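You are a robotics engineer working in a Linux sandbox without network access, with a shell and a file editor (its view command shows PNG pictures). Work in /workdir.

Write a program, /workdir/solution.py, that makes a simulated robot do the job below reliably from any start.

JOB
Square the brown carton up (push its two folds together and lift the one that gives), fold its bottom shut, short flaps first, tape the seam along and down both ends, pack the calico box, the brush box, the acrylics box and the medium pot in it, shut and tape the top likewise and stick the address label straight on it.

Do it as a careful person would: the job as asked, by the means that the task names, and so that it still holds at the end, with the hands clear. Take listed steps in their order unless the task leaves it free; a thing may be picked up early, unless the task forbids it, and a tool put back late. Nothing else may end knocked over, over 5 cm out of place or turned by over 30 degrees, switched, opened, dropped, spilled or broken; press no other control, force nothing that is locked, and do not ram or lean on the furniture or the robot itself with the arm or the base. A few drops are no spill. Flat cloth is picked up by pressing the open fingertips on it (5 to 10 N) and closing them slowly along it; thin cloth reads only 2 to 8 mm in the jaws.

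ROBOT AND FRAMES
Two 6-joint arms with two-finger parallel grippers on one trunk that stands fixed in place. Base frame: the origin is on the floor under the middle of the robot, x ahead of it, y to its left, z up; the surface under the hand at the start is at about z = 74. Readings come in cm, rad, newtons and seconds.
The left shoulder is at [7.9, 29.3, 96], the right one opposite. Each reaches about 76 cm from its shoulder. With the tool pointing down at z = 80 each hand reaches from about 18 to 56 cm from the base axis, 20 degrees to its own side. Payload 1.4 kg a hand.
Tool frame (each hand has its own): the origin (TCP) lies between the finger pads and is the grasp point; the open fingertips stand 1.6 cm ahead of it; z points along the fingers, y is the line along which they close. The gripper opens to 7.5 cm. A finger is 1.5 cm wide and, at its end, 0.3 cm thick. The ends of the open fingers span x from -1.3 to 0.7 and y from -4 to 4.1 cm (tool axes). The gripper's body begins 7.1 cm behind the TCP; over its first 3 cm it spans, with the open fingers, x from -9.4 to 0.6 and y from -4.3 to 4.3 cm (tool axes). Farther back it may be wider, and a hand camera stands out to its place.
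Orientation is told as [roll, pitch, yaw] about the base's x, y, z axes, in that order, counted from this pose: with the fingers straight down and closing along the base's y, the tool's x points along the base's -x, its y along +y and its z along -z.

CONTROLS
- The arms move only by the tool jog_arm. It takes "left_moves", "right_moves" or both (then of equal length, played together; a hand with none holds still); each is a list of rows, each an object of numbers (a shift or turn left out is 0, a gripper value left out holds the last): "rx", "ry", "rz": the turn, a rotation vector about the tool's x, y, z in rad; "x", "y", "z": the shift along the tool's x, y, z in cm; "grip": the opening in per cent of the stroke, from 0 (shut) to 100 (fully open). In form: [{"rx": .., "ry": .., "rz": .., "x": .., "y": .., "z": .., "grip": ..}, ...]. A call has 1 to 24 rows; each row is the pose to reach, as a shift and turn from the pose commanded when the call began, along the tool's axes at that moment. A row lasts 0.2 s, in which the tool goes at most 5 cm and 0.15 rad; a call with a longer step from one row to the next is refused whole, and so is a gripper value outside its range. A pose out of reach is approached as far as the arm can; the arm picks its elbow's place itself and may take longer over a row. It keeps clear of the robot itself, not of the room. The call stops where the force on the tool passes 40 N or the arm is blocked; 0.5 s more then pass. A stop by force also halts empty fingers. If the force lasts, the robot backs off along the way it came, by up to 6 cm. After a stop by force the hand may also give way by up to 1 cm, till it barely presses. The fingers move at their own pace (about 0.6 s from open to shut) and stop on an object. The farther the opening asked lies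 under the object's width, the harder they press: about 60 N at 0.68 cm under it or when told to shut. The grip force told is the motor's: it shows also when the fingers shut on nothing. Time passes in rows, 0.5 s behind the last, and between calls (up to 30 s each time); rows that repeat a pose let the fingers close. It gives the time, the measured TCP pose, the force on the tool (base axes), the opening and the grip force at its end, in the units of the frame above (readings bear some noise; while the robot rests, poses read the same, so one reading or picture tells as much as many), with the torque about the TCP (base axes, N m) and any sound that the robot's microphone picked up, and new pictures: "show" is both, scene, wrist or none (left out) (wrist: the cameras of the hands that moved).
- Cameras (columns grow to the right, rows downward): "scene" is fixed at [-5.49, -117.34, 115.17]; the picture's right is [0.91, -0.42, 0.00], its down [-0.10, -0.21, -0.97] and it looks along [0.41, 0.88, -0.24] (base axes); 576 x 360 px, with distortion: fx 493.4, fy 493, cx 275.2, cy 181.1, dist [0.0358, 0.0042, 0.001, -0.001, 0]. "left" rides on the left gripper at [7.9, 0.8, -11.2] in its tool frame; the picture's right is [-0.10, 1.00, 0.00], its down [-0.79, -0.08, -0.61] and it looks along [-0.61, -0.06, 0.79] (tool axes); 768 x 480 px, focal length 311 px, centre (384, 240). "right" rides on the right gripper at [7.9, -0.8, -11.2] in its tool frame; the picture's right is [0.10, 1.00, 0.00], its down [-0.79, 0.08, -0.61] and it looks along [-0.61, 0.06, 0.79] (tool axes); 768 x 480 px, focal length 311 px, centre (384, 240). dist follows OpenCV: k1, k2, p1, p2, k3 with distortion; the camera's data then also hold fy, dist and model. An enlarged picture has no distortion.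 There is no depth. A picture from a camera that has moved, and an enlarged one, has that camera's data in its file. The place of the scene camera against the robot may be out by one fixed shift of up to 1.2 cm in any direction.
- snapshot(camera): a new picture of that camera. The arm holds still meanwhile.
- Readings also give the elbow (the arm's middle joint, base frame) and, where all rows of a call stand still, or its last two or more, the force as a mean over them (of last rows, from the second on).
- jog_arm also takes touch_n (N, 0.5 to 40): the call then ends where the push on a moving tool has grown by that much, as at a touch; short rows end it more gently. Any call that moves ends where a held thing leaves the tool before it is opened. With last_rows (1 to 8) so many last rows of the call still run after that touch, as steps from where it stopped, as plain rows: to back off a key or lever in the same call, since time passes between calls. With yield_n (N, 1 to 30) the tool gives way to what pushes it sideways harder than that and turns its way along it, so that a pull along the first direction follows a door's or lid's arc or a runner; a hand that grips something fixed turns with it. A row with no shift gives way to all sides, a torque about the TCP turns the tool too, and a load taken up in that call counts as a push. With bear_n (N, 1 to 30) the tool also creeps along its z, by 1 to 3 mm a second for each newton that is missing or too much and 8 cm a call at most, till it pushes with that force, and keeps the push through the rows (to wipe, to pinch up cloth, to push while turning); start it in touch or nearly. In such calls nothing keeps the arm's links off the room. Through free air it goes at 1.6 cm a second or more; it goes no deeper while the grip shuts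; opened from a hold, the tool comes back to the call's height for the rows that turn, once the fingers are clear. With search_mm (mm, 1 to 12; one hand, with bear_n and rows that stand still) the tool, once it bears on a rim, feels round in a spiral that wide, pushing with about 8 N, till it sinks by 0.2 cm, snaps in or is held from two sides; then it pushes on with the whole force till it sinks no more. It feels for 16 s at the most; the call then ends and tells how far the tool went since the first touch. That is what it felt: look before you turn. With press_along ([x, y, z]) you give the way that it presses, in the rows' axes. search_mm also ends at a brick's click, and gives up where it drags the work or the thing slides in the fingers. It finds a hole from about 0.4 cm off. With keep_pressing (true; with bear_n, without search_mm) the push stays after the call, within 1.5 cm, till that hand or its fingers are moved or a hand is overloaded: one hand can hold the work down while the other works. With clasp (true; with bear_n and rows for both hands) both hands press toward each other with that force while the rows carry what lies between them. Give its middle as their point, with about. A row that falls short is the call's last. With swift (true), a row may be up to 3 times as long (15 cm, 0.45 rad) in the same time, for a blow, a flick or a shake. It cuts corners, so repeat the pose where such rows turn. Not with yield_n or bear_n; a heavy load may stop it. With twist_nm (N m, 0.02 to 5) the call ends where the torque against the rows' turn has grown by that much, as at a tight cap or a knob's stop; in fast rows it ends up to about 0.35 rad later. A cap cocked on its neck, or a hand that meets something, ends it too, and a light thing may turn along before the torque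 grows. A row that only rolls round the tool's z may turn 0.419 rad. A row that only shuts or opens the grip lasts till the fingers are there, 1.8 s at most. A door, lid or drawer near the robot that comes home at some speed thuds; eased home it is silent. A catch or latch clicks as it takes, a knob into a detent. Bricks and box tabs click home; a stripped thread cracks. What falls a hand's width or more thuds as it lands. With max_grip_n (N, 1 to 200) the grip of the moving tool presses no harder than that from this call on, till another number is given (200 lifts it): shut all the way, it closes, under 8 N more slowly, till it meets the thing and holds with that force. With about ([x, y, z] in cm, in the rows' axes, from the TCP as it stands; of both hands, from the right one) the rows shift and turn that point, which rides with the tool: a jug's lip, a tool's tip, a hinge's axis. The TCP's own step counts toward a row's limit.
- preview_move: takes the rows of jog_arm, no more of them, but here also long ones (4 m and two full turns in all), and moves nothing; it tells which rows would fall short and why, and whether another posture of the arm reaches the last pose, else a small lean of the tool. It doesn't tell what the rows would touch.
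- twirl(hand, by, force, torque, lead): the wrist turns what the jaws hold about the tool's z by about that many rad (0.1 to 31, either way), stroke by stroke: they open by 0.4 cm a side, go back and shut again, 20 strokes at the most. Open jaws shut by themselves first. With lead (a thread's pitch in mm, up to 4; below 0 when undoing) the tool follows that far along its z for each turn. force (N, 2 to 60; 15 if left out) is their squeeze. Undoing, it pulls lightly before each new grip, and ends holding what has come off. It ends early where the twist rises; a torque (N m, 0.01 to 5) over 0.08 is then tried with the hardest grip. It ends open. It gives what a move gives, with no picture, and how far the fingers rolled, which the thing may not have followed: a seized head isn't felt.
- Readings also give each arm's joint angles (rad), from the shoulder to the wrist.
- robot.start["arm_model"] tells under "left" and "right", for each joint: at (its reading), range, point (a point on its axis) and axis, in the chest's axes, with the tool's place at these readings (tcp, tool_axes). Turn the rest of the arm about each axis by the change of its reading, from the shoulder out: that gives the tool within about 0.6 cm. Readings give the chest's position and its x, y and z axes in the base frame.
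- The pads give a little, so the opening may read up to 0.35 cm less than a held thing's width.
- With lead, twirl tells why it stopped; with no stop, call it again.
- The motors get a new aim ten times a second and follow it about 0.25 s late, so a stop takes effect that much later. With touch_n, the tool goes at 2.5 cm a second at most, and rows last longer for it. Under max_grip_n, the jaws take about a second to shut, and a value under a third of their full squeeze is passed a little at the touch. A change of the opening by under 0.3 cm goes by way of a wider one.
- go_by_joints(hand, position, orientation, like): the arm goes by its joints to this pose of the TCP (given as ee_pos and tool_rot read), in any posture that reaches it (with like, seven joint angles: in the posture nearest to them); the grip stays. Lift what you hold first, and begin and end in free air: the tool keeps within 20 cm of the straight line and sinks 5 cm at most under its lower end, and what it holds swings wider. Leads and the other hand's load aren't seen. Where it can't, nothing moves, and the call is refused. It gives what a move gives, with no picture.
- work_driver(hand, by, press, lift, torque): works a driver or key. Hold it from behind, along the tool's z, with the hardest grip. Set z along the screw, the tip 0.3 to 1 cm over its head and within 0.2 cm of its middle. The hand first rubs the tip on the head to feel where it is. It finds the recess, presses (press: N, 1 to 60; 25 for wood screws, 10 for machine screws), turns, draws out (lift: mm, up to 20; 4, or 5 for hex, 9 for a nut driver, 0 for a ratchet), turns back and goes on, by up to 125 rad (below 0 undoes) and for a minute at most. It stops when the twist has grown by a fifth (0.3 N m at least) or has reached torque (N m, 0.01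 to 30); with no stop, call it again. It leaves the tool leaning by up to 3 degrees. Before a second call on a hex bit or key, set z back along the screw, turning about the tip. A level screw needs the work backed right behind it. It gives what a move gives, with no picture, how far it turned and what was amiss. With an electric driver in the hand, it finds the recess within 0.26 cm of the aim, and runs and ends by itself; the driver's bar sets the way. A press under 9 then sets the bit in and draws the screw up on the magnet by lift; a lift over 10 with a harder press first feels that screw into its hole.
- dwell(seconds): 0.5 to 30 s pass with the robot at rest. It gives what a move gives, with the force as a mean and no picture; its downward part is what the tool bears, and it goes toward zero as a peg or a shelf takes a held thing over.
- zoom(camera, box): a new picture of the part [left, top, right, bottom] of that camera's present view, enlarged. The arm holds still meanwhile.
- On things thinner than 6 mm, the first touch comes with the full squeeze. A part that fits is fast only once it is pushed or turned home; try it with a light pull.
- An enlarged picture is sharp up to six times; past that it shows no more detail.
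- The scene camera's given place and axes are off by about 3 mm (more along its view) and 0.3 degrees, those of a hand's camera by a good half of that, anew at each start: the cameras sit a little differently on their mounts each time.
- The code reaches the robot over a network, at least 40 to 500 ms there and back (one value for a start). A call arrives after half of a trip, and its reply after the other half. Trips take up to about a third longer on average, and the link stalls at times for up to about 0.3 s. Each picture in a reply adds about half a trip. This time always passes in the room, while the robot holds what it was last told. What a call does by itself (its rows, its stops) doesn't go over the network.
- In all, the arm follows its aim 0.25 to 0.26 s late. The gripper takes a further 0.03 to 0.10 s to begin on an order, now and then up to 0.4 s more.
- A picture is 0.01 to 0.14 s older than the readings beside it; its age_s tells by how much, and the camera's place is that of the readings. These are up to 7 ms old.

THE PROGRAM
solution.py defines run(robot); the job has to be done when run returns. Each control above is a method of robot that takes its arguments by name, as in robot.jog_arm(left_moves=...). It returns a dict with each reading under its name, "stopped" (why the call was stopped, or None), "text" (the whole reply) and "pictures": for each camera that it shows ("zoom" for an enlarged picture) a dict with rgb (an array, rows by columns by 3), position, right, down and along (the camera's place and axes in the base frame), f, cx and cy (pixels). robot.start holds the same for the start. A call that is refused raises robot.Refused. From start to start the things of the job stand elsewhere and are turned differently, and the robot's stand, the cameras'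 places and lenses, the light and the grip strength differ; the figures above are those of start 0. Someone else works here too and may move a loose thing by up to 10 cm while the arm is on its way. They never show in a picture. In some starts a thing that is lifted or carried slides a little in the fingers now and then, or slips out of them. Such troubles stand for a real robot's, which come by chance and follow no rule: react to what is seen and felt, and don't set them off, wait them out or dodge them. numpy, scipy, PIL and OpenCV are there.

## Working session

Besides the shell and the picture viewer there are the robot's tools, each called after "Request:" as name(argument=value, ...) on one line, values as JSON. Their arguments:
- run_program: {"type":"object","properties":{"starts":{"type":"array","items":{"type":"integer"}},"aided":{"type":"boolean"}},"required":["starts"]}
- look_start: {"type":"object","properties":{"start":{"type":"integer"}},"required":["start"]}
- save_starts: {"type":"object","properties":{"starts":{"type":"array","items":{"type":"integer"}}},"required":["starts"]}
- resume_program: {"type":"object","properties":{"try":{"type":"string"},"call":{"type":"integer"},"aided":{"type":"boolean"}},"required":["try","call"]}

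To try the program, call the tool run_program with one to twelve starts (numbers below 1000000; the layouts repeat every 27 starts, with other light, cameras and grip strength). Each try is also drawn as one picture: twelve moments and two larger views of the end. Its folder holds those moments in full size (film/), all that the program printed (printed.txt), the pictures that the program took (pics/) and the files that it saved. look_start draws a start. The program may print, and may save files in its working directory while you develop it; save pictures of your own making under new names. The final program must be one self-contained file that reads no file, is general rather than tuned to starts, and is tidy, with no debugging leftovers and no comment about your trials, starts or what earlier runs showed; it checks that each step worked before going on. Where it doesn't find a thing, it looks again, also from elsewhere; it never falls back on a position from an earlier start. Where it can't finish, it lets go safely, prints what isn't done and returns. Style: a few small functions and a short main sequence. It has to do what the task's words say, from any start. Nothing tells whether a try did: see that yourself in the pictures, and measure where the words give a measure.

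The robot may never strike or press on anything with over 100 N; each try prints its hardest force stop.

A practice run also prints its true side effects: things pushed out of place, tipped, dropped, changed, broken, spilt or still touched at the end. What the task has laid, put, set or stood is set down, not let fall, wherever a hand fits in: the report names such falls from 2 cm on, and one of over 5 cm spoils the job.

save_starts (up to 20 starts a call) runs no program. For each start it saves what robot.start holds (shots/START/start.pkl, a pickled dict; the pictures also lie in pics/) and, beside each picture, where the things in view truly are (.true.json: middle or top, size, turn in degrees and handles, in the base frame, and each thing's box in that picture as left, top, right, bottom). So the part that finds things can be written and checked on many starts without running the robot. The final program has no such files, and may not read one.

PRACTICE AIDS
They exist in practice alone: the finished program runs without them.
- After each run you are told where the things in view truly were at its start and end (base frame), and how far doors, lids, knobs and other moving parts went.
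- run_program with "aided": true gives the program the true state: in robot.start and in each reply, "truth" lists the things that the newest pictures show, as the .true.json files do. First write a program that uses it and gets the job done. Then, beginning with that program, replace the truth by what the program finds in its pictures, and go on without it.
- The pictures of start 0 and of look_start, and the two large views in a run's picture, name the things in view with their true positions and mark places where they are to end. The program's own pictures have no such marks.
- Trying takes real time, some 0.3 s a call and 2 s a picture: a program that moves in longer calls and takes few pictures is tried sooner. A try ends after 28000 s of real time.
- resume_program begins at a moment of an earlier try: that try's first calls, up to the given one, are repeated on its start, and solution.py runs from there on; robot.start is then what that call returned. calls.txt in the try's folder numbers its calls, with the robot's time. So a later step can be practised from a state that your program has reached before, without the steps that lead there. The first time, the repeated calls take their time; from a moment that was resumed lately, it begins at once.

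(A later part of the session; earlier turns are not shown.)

```bash
cd /workdir && cat src/e_things.py src/f_bench.py
```

```text
# ---------------------------------------------------------------- the things of the job

class Thing:
    """A rigid thing on the table: the prisms that show its colours, and its x, y and bearing."""
    weight, grip_force = 1.0, 30

    def __init__(self, name, colours, solids, symmetry=180, values=(45, -15, 0)):
        self.name, self.colours, self.solids, self.symmetry = name, colours, solids, symmetry
        self.size = np.r_[np.ptp(solids[0], axis=0)[:2], solids[0][:, 2].max()]
        self.values = np.array(values, float)

    @property
    def pose(self):
        return on_table(*self.values[:3])

    def shape(self, values):
        return [apply(on_table(*values), solid) for solid in self.solids]

    def bulk(self):
        return self.solids

    def foot(self):
        return np.concatenate([lattice(*np.linspace(s.min(0), s.max(0), 7).T[:2], [0]) for s in self.bulk()])

    def distance(self, points):
        local = apply(inv(self.pose), points)
        return min(np.maximum(s.min(0) - 9 * UP - local, local - s.max(0)).max(-1).min() for s in self.bulk())

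    def grasp(self, bearing=0, along=0, lean=0, side=0):
        tips = shift(along, 0, max(self.size[2] - 2.7, 0.6))
        return tips @ turn('z', bearing) @ turn('x', side) @ turn('y', lean) @ DOWN @ shift(*-TIP)

    def grasps(self, upright=False):
        """Tool poses in the thing's frame, each with how awkward it is."""
        slack = min(self.size[0] / 2 - 2.2, 5) * (not upright)
        options = itertools.product(range(0, 360, max(self.symmetry, 20)), {slack * k / 2 for k in range(-2, 3)},
                                    *([[0], [0]] if upright else [range(-30, 31, 10), (0, -12, 12)]))
        return [(abs(along) / 2.5 + abs(lean) / 15 + abs(side) / 5, self.grasp(bearing, along, lean, side))
                for bearing, along, lean, side in options]

    def find(self, views, reach):
        """Search so far round its last place; tells whether it is there."""
        levels = {z for solid in self.solids for z in solid[:, 2]}
        slices = [(z, [solid for solid in self.solids if z in solid[:, 2]]) for z in levels]
        bearings = self.values[2] + wrap(np.arange(0, self.symmetry, 6), self.symmetry)
        guess = np.array(spot(views, self.colours, slices, self.values, reach, bearings))
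        return self.accept(*fit(views[-4:], self.colours, self.shape, guess, np.array([1, 1, 6]), 0.6))

    def accept(self, values, support):
        if support > 0.45:
            self.values = values
        return support > 0.45


class Gun(Thing):
    ROLLER = np.array([14.15, -5.05, 2.75])
    weight, grip_force = 4.0, 200

    def __init__(self):
        super().__init__('tape gun', ['red'], [block((-15.35, -3.4), (-2.8, -0.6), (1.1, 4.7)),
                                              drum(3.7, 1.0, 3.6, (5.2, 5.4))], 360, (55, -45, 0))

    def bulk(self):
        return [self.solids[0], drum(3.7, 1.0, 5.3, (0, 5.8)), block((6, 15.4), (-6.3, -1), (0, 5.4))]

    def grasp(self, bearing=0, along=0, lean=0, side=0):
        return shift(along - 5.5, -1.7, 2.8) @ turn('y', -lean) @ turn('z', bearing) @ DOWN

    def grasps(self, upright=False):
        return [(abs(along) + abs(lean - 30) / 15, self.grasp(0, along, lean))
                for along in (-0.5, -2, -4) for lean in range(20, 51, 5)]


class Label(Thing):
    def __init__(self):
        super().__init__('address label', ['white'], [block((-4.5, 4.5), (-3, 3), (7.42, 7.52))])

    def bulk(self):
        return self.solids + [block((-2.1, 9.7), (-6, 6), (0, 7.5))]


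FAR, LEFT, NEAR, RIGHT = range(4)


class Carton(Thing):
    """The carton: x, y and bearing of its middle, the angle of its walls and those of its eight flaps.

    Its x runs along its length, away from the left arm. Lying, its first four flaps face the robot."""

    def __init__(self):
        self.name, self.colours, self.stance = 'carton', ['card', 'tape'], 'lying'
        self.values = np.r_[45.0, -20.0, -90.0, 2.0, np.zeros(8)]

    def body(self, values):
        """The frame in the middle of the walls, with its z toward the first four flaps."""
        height = {'lying': 0.35 + 7.5 * np.sin(np.radians(values[3])), 'bottom up': 12.4, 'upright': 5.15}
        return on_table(*values[:3]) @ shift(z=height[self.stance]) @ turn('x', 90 * (self.stance == 'lying'))

    @property
    def mouth(self):
        return self.pose @ shift(z=self.rim)

    @property
    def rim(self):
        """The height of the long flaps' upper hinges."""
        return self.body(self.values)[2, 3] - TABLE + 4.8

    def turn_to(self, stance, place):
        if stance == 'lying':
            self.values[3:] = np.r_[180 - self.values[3], np.zeros(4), np.full(4, 90)]
        self.stance, self.values[:3] = stance, place

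    def shape(self, values):
        across, solids = 7.5 * toward(values[3], 0), []
        for side, middle in enumerate(([11, 0, 0], across, [-11, 0, 0], -across)):
            half, rim, bearing = (11, 4.8, 90 * side) if side % 2 else (7.5, 4.45, values[3] + 90 * side - 90)
            wall = self.body(values) @ shift(*middle) @ turn('z', bearing)
            solids.append(apply(wall, block((0, 0.35), (-half, half), (-rim, rim))))
            for end in (0, 1):
                hinge = wall @ turn('x', 180 * end) @ shift(z=rim) @ turn('y', -values[4 + 4 * end + side])
                solids.append(apply(hinge, block((0, 0.35), (0.3 - half, half - 0.3), (0, 7.5))))
        return solids

    def bulk(self):
        length, width = np.abs(7.5 * toward(self.values[3], 0)[:2]) + (11.35, 0.35)
        if self.stance == 'lying':
            return [block((-length, length), (-12.3, 12.3), (0, 2 * width))]
        flaps = 7.5 * np.cos(np.radians(self.values[4:8])).max()
        return [block((-length, length), (-width, width), (0, self.rim + max(flaps, 0.35)))]

    def find(self, views, reach, walls=0.1, flaps=0.1):
        """Search round its last place, with walls and flaps so many degrees in doubt."""
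        spread = np.r_[1.5, 1.5, 6, min(walls, 10), np.full(4, flaps), np.full(4, flaps if self.stance == 'bottom up' else 0.1)]
        bearings, fits = self.values[2] + np.arange(-3, 3.1, 0.4) * min(reach, 15), []
        for angle in np.unique(np.clip(self.values[3] + 15 * np.arange(-(walls // 15), walls // 15 + 1), 2, 120)):
            form = np.r_[0, 0, 0, angle, self.values[4:]]
            corners = np.concatenate(self.shape(form)) - TABLE * UP
            top = corners[:, 2].max() if self.stance == 'lying' else self.rim
            slices = [(z, [corners[np.abs(corners[:, 2] - z) < 1.6]]) for z in (0.3, top)]
            guess = np.r_[spot(views, self.colours, slices, self.values, reach, bearings), form[3:]]
            fits.append(fit(views[-4:], self.colours, self.shape, guess, spread, 1.5))
        return self.accept(*max(fits, key=lambda found: found[1]))


def goods():
    return [Thing('calico box', ['cream', 'white'], [block((-8.5, 8.5), (-2, 2), (3.5, 3.6))]),
            Thing('brush box', ['red'], [block((-8.25, 8.25), (-1.5, 1.5), (0, 2))]),
            Thing('acrylics box', ['blue'], [block((-5, 5), (-2.6, 2.6), (0, 3.4))]),
            Thing('medium pot', ['green'], [drum(0, 0, 2.2, (0, 3.8))], 6)]


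# ---------------------------------------------------------------- the bench: looking, finding room and carrying

class Bench:
    """The things on the table, and where there is room between them."""
    CORNER = np.array([0, -90, TABLE])

    def __init__(self, rig):
        views = survey(rig)
        self.rig, self.carton, self.gun, self.label, self.goods = rig, Carton(), Gun(), Label(), goods()
        self.things = [self.carton, self.gun, self.label] + self.goods
        for thing in [thing for thing in self.things if not thing.find(views, 50)]:
            self.locate(thing)
        votes, seen = chart(views, ['table'], shift(*self.CORNER), (100, 150), 1)
        self.bare = np.uint8(votes > 0.3 * seen + 0.2)
        for thing in self.things:
            cells = (apply(thing.pose, thing.foot()) - self.CORNER)[:, :2]
            cv2.fillConvexPoly(self.bare, cv2.convexHull(cells.round().astype(np.int32)), 1)
        self.bare = cv2.erode(cv2.dilate(cv2.medianBlur(self.bare, 3), np.ones((13, 13))), np.ones((15, 15)))

    def travel(self, left=None, right=None, **options):
        """Take the hands over all things to poses or postures."""
        top = max(solid[:, 2].max() for thing in self.things for solid in thing.bulk())
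        return self.rig.swing(left, right, over=top + 2.5, **options)

    def visit(self, arm, end, width=None):
        """Take one hand somewhere, and the other out of its way."""
        ends = {other.hand: PARK[other.hand] for other in self.rig.free_arms()}
        return self.travel(**{**ends, arm.hand: end}, hold=3, grips={} if width is None else {arm.hand: width})

    def locate(self, thing, **doubt):
        """Look at a thing; where it is not seen, look again from elsewhere."""
        target = thing.pose[:3, 3] + UP * thing.bulk()[0][:, 2].max() * 0.7
        arms, views = sorted(self.rig.free_arms(), key=lambda arm: np.linalg.norm(arm.base - target)), []
        for arm, distance, slope, reach in ((arms[0], 36, 60, 10), (arms[-1], 42, 50, 20), (arms[0], 46, 40, 50)):
            self.visit(arm, arm.vantage(target, distance, slope))
            views.append(self.rig.look(arm.hand))
            if thing.find(views, reach, **doubt):
                return thing.pose
        raise Unfinished(f'the {thing.name} is not to be found')

    def clearance(self, points, ignored):
        return min(thing.distance(points) for thing in self.others(ignored))

    def others(self, thing):
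        return [other for other in self.things if other is not thing]

    def places(self, thing, wish, turns, others, margin=1.5):
        """Places on the bare table that keep clear of others, the nearest to the wished one first."""
        steps = np.arange(-30, 31, 1.5)
        changes, foot = lattice(steps, steps, turns), thing.foot()
        for values in wish + changes[np.argsort(np.linalg.norm(changes * [1, 1, 0.15], axis=1))]:
            points = apply(on_table(*values), foot)
            columns, rows = np.clip((points - self.CORNER)[:, :2].round(), 0, [99, 149]).astype(int).T
            if self.bare[rows, columns].all() and all(other.distance(points) > margin for other in others):
                yield values

    def holds(self, thing, T, arms, upright=False):
        """The arms and grasps that can take a thing at a pose, best first, each with how awkward it is."""
        options = []
        for arm, (cost, grasp) in itertools.product(arms, thing.grasps(upright)):
            if reaches(arm, T @ grasp):
                room = self.clearance(apply(T @ grasp, hull(thing.size[1] + 1.6)), thing)
                cost += 4 * max(0.8 - room, 0) + 0.2 * abs(arm.ik(T @ grasp)[0][5])
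                options.append((cost, arm, grasp))
        return sorted(options, key=lambda option: option[0])

    def plan(self, thing, places):
        """An arm and a grasp that take a thing to one of the first places."""
        options = self.holds(thing, thing.pose, self.rig.free_arms())
        options = [option for option in options if option[0] < options[0][0] + 2.5][:30]
        for place in itertools.islice(places, 400):
            for _, arm, grasp in options:
                T = on_table(*place) @ grasp
                if reaches(arm, T) and self.clearance(apply(T, hull(thing.size[1] + 1.6)), thing) > 1:
                    return arm, grasp, place
        raise Unfinished(f'the {thing.name} cannot be moved to a free place')


def reaches(arm, T):
    farther = shift(*toward(heading(T[:3, 3] - arm.base), 0) + 4 * UP)
    return arm.ik(T)[1] > 0.05 and arm.ik(farther @ T)[1] > -0.03


def has(arm, thing):
    return abs(arm.width - thing.size[1] + 0.1) < 0.6


def take(bench, thing, arm, grasp):
    """Grip a thing after a last look at it; tells whether the hand has it."""
    rig, hand, expected = bench.rig, arm.hand, thing.pose
    bench.visit(arm, expected @ grasp @ shift(z=-9), 7.5)
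    if not thing.find([rig.look(hand)], 4) or np.any(np.greater(gap(expected, thing.pose), (2, 12))):
        return False
    rig.move(**{hand: thing.pose @ grasp @ shift(z=-4)}, grips={hand: thing.size[1] + 1.6}, hold=2)
    rig.settle(hand, tries=2)
    rig.move(**{hand: thing.pose @ grasp}, speed=7)
    rig.grip(thing.grip_force, **{hand: 0})
    arm.weight, arm.weight_at = thing.weight, apply(inv(grasp), thing.solids[-1].mean(0))
    return has(arm, thing)


def let_go(rig, arm, width):
    arm.weight, arm.tip = 0.0, TIP
    rig.move(**{arm.hand: arm.fk(arm.goal)}, grips={arm.hand: [0, 0, width, width]}, hold=4)


def carry(bench, thing, places):
    """Carry a thing, as low as the others allow, to the first of some places that a hand can serve."""
    rig = bench.rig
    for _ in range(5):
        arm, grasp, place = bench.plan(thing, places())
        T, load = on_table(*place) @ grasp, np.r_[apply(inv(grasp), thing.foot()), hull(thing.size[1])]
        if take(bench, thing, arm, grasp):
            for lift in (3, 4.8, 9.5, 20):
                over = apply(grasp, hull(0))[:, 2].min() + lift
                if all(bench.clearance(apply(arm.fk(q), load), thing) > 0.9 for q in arm.route(T, over)[5:-5]):
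                    break
            rig.swing(**{arm.hand: shift(z=1.5) @ T}, over=over)
        if arm.weight and has(arm, thing):
            rig.move(**{arm.hand: shift(z=-0.2) @ T}, speed=5)
            let_go(rig, arm, thing.size[1] + 2)
            thing.values = place
            return
        let_go(rig, arm, 7.5)
        bench.locate(thing)
    raise Unfinished(f'the {thing.name} could not be carried')
```

```bash
cd /workdir && cat src/z_dev.py exp/common.py; cat exp/e15.py exp/e38.py; cat tools/dry.py
```

```text
# ================================================================ DEV HARNESS
import pickle, os, traceback, time
np.set_printoptions(precision=1, suppress=True, linewidth=220)
_out = None
def print(*a):
    global _out
    if _out is None: _out = open('out.txt', 'a')
    _out.write(' '.join(str(x) for x in a) + '\n'); _out.flush()
class Rec:
    def __init__(s, robot, n=0):
        s.__dict__.update(r=robot, n=n, start=robot.start, Refused=robot.Refused, truth={}, t=robot.start.get('time', 0), log=[], fresh=set())
        s.note(robot.start)
    def note(s, r):
        s.fresh = set()
        for t in r.get('truth', []):
            k = t['name'].replace('brown carton ', ''); s.truth[k] = t; s.fresh.add(k)
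        s.t = r.get('time', s.t)
    def __getattr__(s, k):
        if k.startswith('__'): raise AttributeError(k)
        def call(**kw):
            s.n += 1
            r = getattr(s.r, k)(**kw); s.note(r)
            s.log.append((s.n, k, {a: b for a, b in r.items() if a not in ('pictures', 'text')}))
            extra = [l for l in r.get('text', '').split('\n') if not l.startswith(('time', 'left_', 'right_', 'chest', 'left joints', 'right joints', 'stops so')) and 'it has an f' not in l and l]
            if extra and k != 'snapshot': print(f'   [{s.n}] !!', ' / '.join(extra)[:300])
            return r
        return call
G = {}
def _v(a, k=1): return ','.join(f'{x:.{k}f}' for x in a).replace('-0.0', '0').replace('0.', '.') if np.abs(a).max() < 10 else ','.join(f'{x:.{k}f}' for x in a)
def state():
    R = G['rec']; T = R.truth; b = G['S'].get('bench'); o = ''
    f = lambda k: f"{abs(T[k]['now']):.0f}" if k in R.fresh else '?'
    if not T or not b: return o
    if 'brown carton' in R.fresh: c = T['brown carton']; o += f"C{_v(c['centre'])} y{c['yaw']:.0f} t{c['tilt']} "
    o += 'W' + f('left wall' if 'left wall' in R.fresh else 'right wall')
    e = {'bottom up': 'bottom', 'upright': 'top'}.get(b.carton.stance)
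    if e: o += ' F ' + ' '.join(f(f'{k} {e} flap') for k in (('right', 'back', 'left', 'front') if e == 'top' else ('right', 'front', 'left', 'back')))
    return o
def say(tag, *hands):
    R = G['rec']; rig = G['rig']; o = f'[{R.n}] {tag}'
    for h in hands:
        a = rig.arms[{'l': 'left', 'r': 'right'}.get(h, h)]; g = a.fk(a.goal)
        o += f" {h[0]} d{_v(apply(a.pose, a.tip) - apply(g, a.tip))} F{_v(a.force, 0)}"
    print(o, '|', state())
def shot(tag, at=None, r=22, cams=()):
    R = G['rec']
    if at is not None:
        v = G['scene']; u = v.project(at); s = r * v.K[0, 0] / np.linalg.norm(np.array(at) - v.T[:3, 3]); s = min(s, 287)
        x, y = np.clip(u[0], s, 576 - s), np.clip(u[1], s / 1.6, 360 - s / 1.6)
        p = R.zoom(camera='scene', box=[float(b) for b in (x - s, y - s / 1.6, x + s, y + s / 1.6)])['pictures']['zoom']
        keep(tag + '_s', View(p))
    for c in cams: keep(tag + '_' + c[0], G['rig'].look({'l': 'left', 'r': 'right', 's': 'scene'}.get(c, c)))
def keep(tag, view):
    R = G['rec']; os.makedirs('v', exist_ok=True)
    cv2.imwrite(f'v/{R.n:03d}_{tag}.jpg', view.rgb[:, :, ::-1], [1, 95])
    d = dict(view.__dict__); d['arm'] = None; d['hand'] = view.arm.hand if view.arm else None; d['truth'] = {k: R.truth[k] for k in R.fresh}
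    d['poses'] = {h: a.pose for h, a in G['rig'].arms.items()}; d['joints'] = {h: a.joints for h, a in G['rig'].arms.items()}; d['widths'] = {h: a.width for h, a in G['rig'].arms.items()}
    d['rgb'] = cv2.imencode('.png', view.rgb)[1]; d['free'] = cv2.imencode('.png', view.free)[1]
    d = {k: v for k, v in d.items() if not k.startswith('_')}
    pickle.dump(d, open(f'v/{R.n:03d}_{tag}.pkl', 'wb'))
class _P(pickle.Pickler):
    def persistent_id(s, o):
        if o is G['rig']: return 'rig'
        if isinstance(o, type) and globals().get(o.__name__) is o and o.__module__ == Thing.__module__: return o.__name__
class _U(pickle.Unpickler):
    def persistent_load(s, k): return G.get('rig') if k == 'rig' else globals()[k]
def checkpoint(name):
    import io
    R = G['rec']; rig = G['rig']; b = io.BytesIO(); _P(b).dump(G['S'])
    pickle.dump(dict(n=R.n, arms={h: a.__dict__ for h, a in rig.arms.items()}, S=b.getvalue(), truth=R.truth, start=G['start'], name=name), open(f'ck_{name}.pkl', 'wb'))
    print(f'== checkpoint {name} at call {R.n}, {R.t:.0f} s, real {time.time()-G["t0"]:.0f}')
def true_values(th):
    R = G['rec']; T = R.truth; k = {'tape gun': 'red tape gun', 'carton': 'brown carton'}.get(th.name, th.name)
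    if th.name != 'carton':
        if k not in R.fresh: return None
        return np.r_[T[k]['centre'][:2], th.values[2] + wrap(T[k]['yaw'] + 90 * ('label' in k) - th.values[2], th.symmetry)]
    for a, b in (('left wall', 'right wall'),):
        if a in R.fresh and b in R.fresh:
            p, q = np.array(T[a]['centre']), np.array(T[b]['centre'])
            return np.r_[(p + q)[:2] / 2, heading(q - p), T[a]['now']]
def _hook(cls):
    f = cls.find
    def find(th, views, reach, **k):
        if G.get('dry') and len(views) < 8: return True
        t = time.process_time(); ok = f(th, views, reach, **k); tv = true_values(th)
        if len(views) < 8: views[-1].info = th.name, th.values.copy(), getattr(th, 'stance', ''), ok; keep('f' + th.name[:3], views[-1])
        if len(views) < 8 or not ok: print(f"[{G['rec'].n}] find {th.name[:6]} {'' if ok else 'FAILED'} s{G['support']:.2f} {_v(th.values[:4])} {_v(th.values[4:8], 0) if k.get('flaps') else ''}", '' if tv is None else f'err {_v(th.values[:len(tv)] - tv)}', state().split('W')[-1] if k.get('flaps') else '')
        return ok
    cls.find = find
_hook(Thing); _hook(Carton)
def _accept(th, values, support, f=Thing.accept): G['support'] = support; return f(th, values, support)
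Thing.accept = _accept
def _survey(rig, f=survey):
    V = f(rig)
    for i, v in enumerate(V): keep(f'sv{i:02d}', v)
    return V
survey = _survey
def _has(arm, th, f=has): return True if G.get('dry') else f(arm, th)
has = _has
def run(robot):
    import io, glob
    G['t0'] = time.time(); cv2.setNumThreads(1); ck = None
    if RESUME:
        cks = [pickle.load(open(f, 'rb')) for f in glob.glob(RESUME)]
        ck = min(cks, key=lambda c: sum(np.abs(c['arms'][h]['motors'] - np.delete(robot.start[h + '_joint angles'], 2)).sum() for h in HANDS) + abs(c['start']['pictures']['scene']['f'] - robot.start.get('pictures', {}).get('scene', c['start']['pictures']['scene'])['f']))
    G['rec'] = R = Rec(robot, ck['n'] if ck else 0)
    G['start'] = R.start = ck['start'] if ck else robot.start
    G['rig'] = rig = Rig(R); G['scene'] = View(R.start['pictures']['scene']); G['S'] = {}
    if ck:
        for h, d in ck['arms'].items(): rig.arms[h].__dict__.update(d)
        R.truth = {**ck['truth'], **R.truth}; G['S'] = _U(io.BytesIO(ck['S'])).load(); G['from'] = ck['name']
    try:
        experiment(rig, G['S'])
    except Exception as e:
        print('EXC', repr(e), ' > '.join(f'{f.name}:{f.lineno}' for f in traceback.extract_tb(e.__traceback__)[1:]))
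    print(f'end {R.n} calls {R.t:.0f} s real {time.time()-G["t0"]:.0f} cpu {time.process_time():.0f}')
    pickle.dump(R.log, open('log.pkl', 'wb'))
def TR(k): return G['rec'].truth[k]
def flat_frame():
    # origin: on the table under the front wall's middle; x away from the robot, y to the left
    t=TR('front bottom flap'); c=np.array(TR('brown carton')['centre']); p=np.array(TR('back wall')['pivot'])
    y=unit((c-p)*[1,1,0]); return pose([c[0],c[1],74],np.c_[np.cross(y,[0,0,1]),y,[0,0,1]])
def tipF(arm,F,own=TIP): return apply(inv(F)@arm.pose,own).round(2).tolist()
def cam_at(arm,eye,target):
    best=None
    for a in range(0,360,20):
        z=unit(np.subtract(target,eye)); x=unit(np.cross(z,[np.cos(np.radians(a)),np.sin(np.radians(a)),0]))
        T=pose(eye,np.c_[x,np.cross(z,x),z])@turn('x',-24)@inv(arm.camera); q,room=arm.ik(T)
        low=apply(T,[[0,4,1.6],[0,-4,1.6],[-9.4,5,-7],[-9.4,-5,-7]])
        if low[:,2].min()<82: room-=5
        if best is None or room>best[0]: best=room,T
    print('room',best[0]); return best[1]
def zoomw(tag,arm,at,s=112):
    v=View(G['start']['pictures'][arm.hand],arm); u=v.project(at); u=np.clip(u,[s,s/1.6],[768-s,480-s/1.6])
    p=G['rec'].zoom(camera=arm.hand,box=[float(b) for b in (u[0]-s,u[1]-s/1.6,u[0]+s,u[1]+s/1.6)])['pictures']['zoom']; keep(tag,View(p,arm))
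def spit(c,psi): return shift(*c)@turn('z',psi)@turn('y',90)   # z along the axis, x down
def truthK(end='bottom'):
    T=G['rec'].truth; R=G['rec']
    p={k:np.array(T[f'{k} {end} flap']['pivot']) for k in('left','right','front','back')}; stale=[k for k in p if f'{k} {end} flap' not in R.fresh]
    if stale: print('stale',stale)
    c=(p['left']+p['right'])/2; h=wrap(heading(p['right']-p['left'])+45,180)-45; print('C',c,round(h)); return shift(*c[:2],74)@turn('z',h)
dirn=lambda h,p:(turn('z',h)@turn('y',p))[:3,0]
def onflap(a,r,o): s,c=np.sin(np.radians(a)),np.cos(np.radians(a)); return -r*s+o*c, r*c+o*s
ROLLER=np.array([14.15,-5.05,2.75])
def gunC(x,z,th,y=0): return shift(x,y,z)@turn('y',-th)@pose([0,0,0],np.array([[0,0,-1],[1,0,0],[0,-1,0]]).T)@shift(*-ROLLER)
def gun_truth(): t=TR('red tape gun'); return shift(*t['centre'][:2],74)@turn('z',t['yaw'])
def others():
    R=G['rec']
    for k in R.fresh:
        if 'tape' in k: print('   ',k,{a:b for a,b in R.truth[k].items() if a not in('name','box')})
def roller(C,held):
    R=G['rig'].right; T=inv(C)@R.pose@held; p=apply(T,ROLLER); x=T[:3,0]; z=T[:3,2]
    return f'roller {p} th {np.degrees(np.arctan2(x[0],-x[2])):.0f} axis yaw {np.degrees(np.arcsin(z[0])):.0f} tilt {np.degrees(np.arcsin(z[2])):.0f} felt {R.felt()@C[:3,:3]}'
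def inhand(th,h='right'):
    R=G['rec']
    if th.name not in R.fresh: return '?'
    t=R.truth[th.name]; return _v(apply(inv(G['rig'].arms[h].pose),t['centre']))+f" tilt {t['tilt']}"
def STEPS(rig,S):
    b=lambda:S['bench']
    def cal(): S['bench']=Bench(rig); S['home']=b().gun.values.copy()
    def room(): S['flat'],S['stand']=make_room(b())
    return [('cal',cal),('room',room),('square',lambda:square_up(b(),S['flat'])),('stand',lambda:turn_carton(b(),S['stand'],'bottom up')),('ready',lambda:ready_gun(b())),
      ('fold',lambda:fold_shut(b())),('tape',lambda:tape_seam(b())),('over',lambda:turn_carton(b(),S['stand'],'lying','upright')),('pack',lambda:pack_goods(b())),
      ('fold2',lambda:fold_shut(b())),('tape2',lambda:tape_seam(b())),('label',lambda:stick_label(b())),
      ('back',lambda:carry(b(),b().gun,lambda:b().places(b().gun,S['home'],(0,-8,8),b().others(b().gun),0.5))),('end',lambda:b().travel(**PARK))]
def steps(rig,S,upto='end'):
    L=STEPS(rig,S); names=[n for n,_ in L]
    if 'bench' in S: S.setdefault('home',S['bench'].gun.values.copy())
    for n,f in L[names.index(G['from'])+1 if 'from' in G else 0:names.index(upto)+1]: f(); checkpoint(n)
def experiment(rig,S):
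    F=S['F']; L,R=rig.left,rig.right; at=[46,-14,88]
    c0,p0,c1,p1=np.array([48.65,-11.45,81.85]),-75,np.array([45.5,-16,86.3]),-45
    def K(c,psi,r): G['carton']=(shift(*c)@turn('z',psi)@turn('x',45+r),)
    def left(c,psi,r,d=0): return spit(c,psi)@shift(z=-11.35-d)@turn('z',r)@turn('y',30)@shift(*-TIP)
    def right(c,psi,d=0): return shift(*c)@turn('z',psi)@hand_at([11.35+d,0,0],[-0.42,0.75,-0.5],[0,-0.5,-0.75],TIP+[0,4.05,0])
    K(c0,p0,45)
    L.push=np.zeros(3)
    rig.move([shift(-4,0,6)@L.pose,shift(-6,16,10)@L.pose,shift(z=6)@left(c0,p0,45,4)],[shift(0,-3,2)@R.pose,right(c0,p0,4),right(c0,p0,3)]); say('around')
    rig.move(left(c0,p0,45,1.5),right(c0,p0,1.5),grips=dict(left=7.5,right=7.5),hold=3); say('pre','l','r')
    rig.move(left(c0,p0,45,0),right(c0,p0,0),speed=3)
    def go(c,psi,r,n=1,f=6,**k):
        A=turn('z',psi)[:3,0]; L.push,R.push=f*A,-f*A; K(c,psi,r)
        c_,p_,r_=S.get('last',(c,psi,r)); S['last']=c,psi,r; s=np.linspace(0,1,n+1)[1:]; G['carton']=None if n>1 else G['carton']
        return rig.move([left(c_+(c-c_)*t,p_+(psi-p_)*t,r_+(r-r_)*t) for t in s],[right(c_+(c-c_)*t,p_+(psi-p_)*t) for t in s],speed=8,**k)
    go(c0,p0,45,f=3); go(c0,p0,45); shot('clasp',at,30); say('clasp','l','r')
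    up=lambda c:np.r_[c[:2],90.5]
    go(up(c0),p0,45); shot('up',at,30); say('up','l','r')
    go(up(c1),p1,-45,n=9); shot('turned',at,30); say('turned','l','r')
    go(c1,p1,-45); shot('down',at,30); say('down','l','r')
    go(c1,p1,-45,f=0)
    while rig.move(left(c1,p1,-45,3),right(c1,p1,3),speed=5): pass
    rig.move(shift(z=14)@left(c1,p1,0,8),shift(z=6)@right(c1,p1,4)); shot('off',at,30,cams='ls'); say('off','l','r'); print(truthK())
    checkpoint('stand',S)
def clasp(c,psi,r,d=0,f=0):
    A=turn('z',psi)[:3,0]
    return (spit(c,psi)@shift(z=-11.35-d)@turn('z',r)@turn('y',30)@shift(*-TIP),f*A),(shift(*c)@turn('z',psi)@hand_at([11.35+d,0,0],[-0.42,0.75,-0.5],[0,-0.5,-0.75],TIP+[0,4.05,0]),-f*A)
def both(rig,*ks,**o): return rig.move(*map(list,zip(*[clasp(*k) for k in ks])),**o)
def quarter(rig,c0,p0,c1,p1):
    at=[45,-15,86]; c0,c1=np.array(c0),np.array(c1); up=lambda c:np.r_[c[:2],90.5]
    both(rig,(c0,p0,45,2),grips=dict(left=7.5,right=7.5),hold=2); rig.settle('left','right'); say('pre','l','r')
    both(rig,(c0,p0,45,0),(c0,p0,45,0,6),speed=3); say('clasp','l','r')
    both(rig,*[(up(c0+(c1-c0)*t),p0+(p1-p0)*t,45-90*t,0,6) for t in np.linspace(0,1,10)],speed=8); shot('turned',at,28); say('turned','l','r')
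    both(rig,(c1,p1,-45,0,6),speed=6); say('down','l','r')
    both(rig,(c1,p1,-45,0,0),(c1,p1,-45,3),speed=5); shot('off',at,28); say('off')
def centre():
    T=G['rec'].truth; return (np.array(T['brown carton']['centre'])+T['back wall']['centre'])/2, wrap(T['brown carton']['yaw']+45,180)-45
def experiment(rig,S):
    C=S['C']; L,R=rig.left,rig.right; held=G['held']=S['held']; Z=17.55
    g=lambda x,z,th,fx,fz: (C@gunC(x,Z+z,th)@inv(held),C[:3,:3]@[fx,0,fz])
    rig.move(right=[g(-12.6,-5,50,2,0),g(-13,-5,30,2,0),g(-15,-5,30,0,0)],speed=4)
    P=L.fk(L.goal); rig.move([(P,FREE),shift(z=5)@P],[g(-16,-3,30,0,0),g(-16,6,30,0,0)],speed=10)
    rig.swing([0.3,0.3,1.3,1.0,1.3,0]); rig.move(right=g(20,6,20,0,0))
    T=S['Gn']@inv(held); rig.swing(right=shift(z=13)@T); rig.move(right=shift(z=2)@T,hold=2); rig.settle('right'); say('over','r')
    rig.move(right=T,speed=3); R.weight=0; R.bias*=0; rig.move(right=T); say('laid','r'); rig.grip(right=6); G['held']=None; R.tip=TIP
    rig.move(right=shift(z=12)@T); shot('gun',cams='r'); others()
    rig.swing(cam_at(L,apply(C,[-26,8,26]),apply(C,[-11,0,14])),hold=3); shot('near',cams='l'); say('near'); checkpoint('taped',S)
    c,p=centre(); print(c,p); G['carton']=(shift(*c)@turn('z',p),(90,90))
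    a,b=clasp(c,p,45,5); rig.swing(shift(z=6)@a[0],shift(z=6)@b[0]); G['carton']=None
    quarter(rig,c,p,[45,-16,81.85],-45); c,p=centre() if not G.get('dry') else ([45,-16,81.85],-45); print(c,p); checkpoint('lying',S)
    quarter(rig,c,p,[45,-16,79.15],-45); print(centre())
    a,b=clasp([45,-16,79.15],-45,-45,5); rig.move(shift(z=18)@a[0],shift(z=18)@b[0]); shot('end',cams='lr'); S['C']=truthK('top'); checkpoint('upright',S)
# dry run of solution.py with an ideal robot from saved survey views: python3 tools/dry.py [run dirs]
import sys,pickle,os,glob,re
os.environ['OPENBLAS_NUM_THREADS']='1'
import numpy as np,cv2
dirs=[os.path.abspath(d if '/' in d else sorted(glob.glob(f'/workdir/runs/*_start{d}/v/*_sv15.pkl'))[-1].split('/v/')[0]) for d in sys.argv[1:] or ['0']]
os.makedirs('/workdir/tmp/dry',exist_ok=True);os.chdir('/workdir/tmp/dry')
for d in dirs:
    open('out.txt','w').close()
    g={'__name__':'sol'};exec(compile(open('/workdir/solution.py').read(),'/workdir/solution.py','exec'),g)
    c=dict(g)
    for f in('body','clash'): exec(open(f'/workdir/tools/{f}.py').read(),c)
    G=g['G']; G['dry']=True; resumed=g['RESUME'] and len(sys.argv)==1
    ck=pickle.load(open(sorted(glob.glob(g['RESUME']))[0] if resumed else d+'/ck_cal.pkl','rb'))
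    if not resumed: g['RESUME']=None
    def survey(rig):
        V=[]
        for f in sorted(glob.glob(d+'/v/*_sv*.pkl')):
            e=pickle.load(open(f,'rb')); v=g['View'].__new__(g['View']); v.__dict__.update(e); v.rgb=cv2.imdecode(e['rgb'],1); v.free=cv2.imdecode(e['free'],0); v.grey=rig.arms[v.hand].grey; V.append(v)
        for h,a in rig.arms.items(): a.__dict__.update(ck['arms'][h])
        return V
    g['survey']=survey; g['checkpoint']=lambda n:g['print']('--',n); g['keep']=g['shot']=lambda *a,**k:None
    _b={}
    def env():
        b=G['S'].get('bench'); B={}
        for th in b.things if b else []:
            if th.name=='carton':
                for i,s in enumerate(th.shape(th.values)): B[f'carton{i}']=(c['Cvx'](s),np.eye(4))
            else:
                for i,s in enumerate(th.bulk()):
                    k=th.name[:5]+str(i)
                    if k not in _b: _b[k]=c['Cvx'](s if k=='addre0' else np.r_[s,s*[1,1,0]])
                    B[k]=(_b[k],th.pose)
        return B
    class Fake:
        class Refused(Exception): pass
        def __init__(s):
            s.start=dict(ck['start']);s.start.pop('truth',None);s.a={h:g['Arm'](h,s.start) for h in g['HANDS']};s.q={h:ck['arms'][h]['sent'] for h in s.a};s.w={h:ck['arms'][h]['width'] for h in s.a};s.t=0
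        def jog_arm(s,**k):
            r=dict(s.start,text='',stopped=None); Q={}; arms=G['rig'].arms
            for h,a in s.a.items():
                T=a.fk(s.q[h]);worst=9;A=arms[h];Q[h]=[]; w0=s.w[h]
                for m in k.get(h+'_moves',[]):
                    s.q[h],room=a.ik(T@g['pose']([m['x'],m['y'],m['z']],g['matrix']([m['rx'],m['ry'],m['rz']])));s.w[h]=m.get('grip',s.w[h]/.075)*.075
                lag=A.lead*g['FRICTION']/(g['FRICTION']+g['PLAY'])+A.strain(A.goal)
                r[h+'_joint angles']=list(np.insert(s.q[h]-lag-A.bias,2,0));r[h+'_gripper_width']=s.w[h]
            s.t+=.2*max(len(k.get(h+'_moves',[])) for h in s.a)+.8; r['time']=s.t
            return r
        def snapshot(s,camera): return dict(pictures=ck['start']['pictures'])
        def zoom(s,camera,box): return dict(pictures={'zoom':ck['start']['pictures']['scene']})
        def dwell(s,seconds): s.t+=seconds; return s.jog_arm()
    rj=g['Rig'].run_joints
    def run_joints(rig,paths,grips=None,**k):
        import inspect
        E=env(); W={}; moving=inspect.stack()[1][3]=="move"; n=max(map(len,paths.values())); o=[]
        for h,p in paths.items():
            q=np.array([s[0] for s in p])-rig.arms[h].offset; x=np.maximum(g['LIMITS'][:,0]-q,q-g['LIMITS'][:,1]).max(0)
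            if x.max()>0.005: o.append(f'limit {h} J{x.argmax()+1} {x.max():.2f}')
        for i in sorted(set(list(range(1,n,2))+[n-1])):
            B={}
            for h,a in rig.arms.items():
                w=np.atleast_1d((grips or {}).get(h,a.width)); w=np.interp(i/max(n-1,1),np.linspace(0,1,len(w)),w)
                B[h]=c['arm_bodies'](a,paths[h][i][0] if h in paths else a.goal,max(w,2*(a.weight>0)),G.get('held') if h=='right' and a.weight else None)
            D={'LR':(c['nearest'](B['left'],B['right']),2.5)}
            for h in paths:
                D[h[0]+'E']=c['nearest'](B[h],{k:v for k,v in E.items() if not(k.startswith('tape') and rig.arms[h].weight) and not(k.startswith('carton') and moving)},('tipA','tipB','groller')),0.6
                D[h[0]+'T']=c['lowest'](B[h],('tipA','tipB','groll','groller','gplate','ghandle')),0.8; D[h[0]+'K']=c['nearest'](B[h],c['TRUNK'],('upper',)),2.5
            for key,(dd,lim) in D.items():
                if dd[0]<lim and (key not in W or dd<W[key][0]): W[key]=dd,i
        o+=[f'{key} {dd[0]:.1f} {dd[1]}-{dd[2]} @{i+1}/{n}' for key,(dd,i) in W.items()]
        if o: g['print']('  ','>'.join(f'{f[3]}' for f in inspect.stack()[1:5][::-1] if f[3] not in('run','experiment')),G['rec'].n,'; '.join(o))
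        return rj(rig,paths,grips,**k)
    g['Rig'].run_joints=run_joints
    g['run'](Fake())
    print('## dry',d[-10:] if not resumed else 'resume')
    for l in open('out.txt').read().split('\n'):
        if l and not l.startswith(('[','inhand')): print(l[:220])
```

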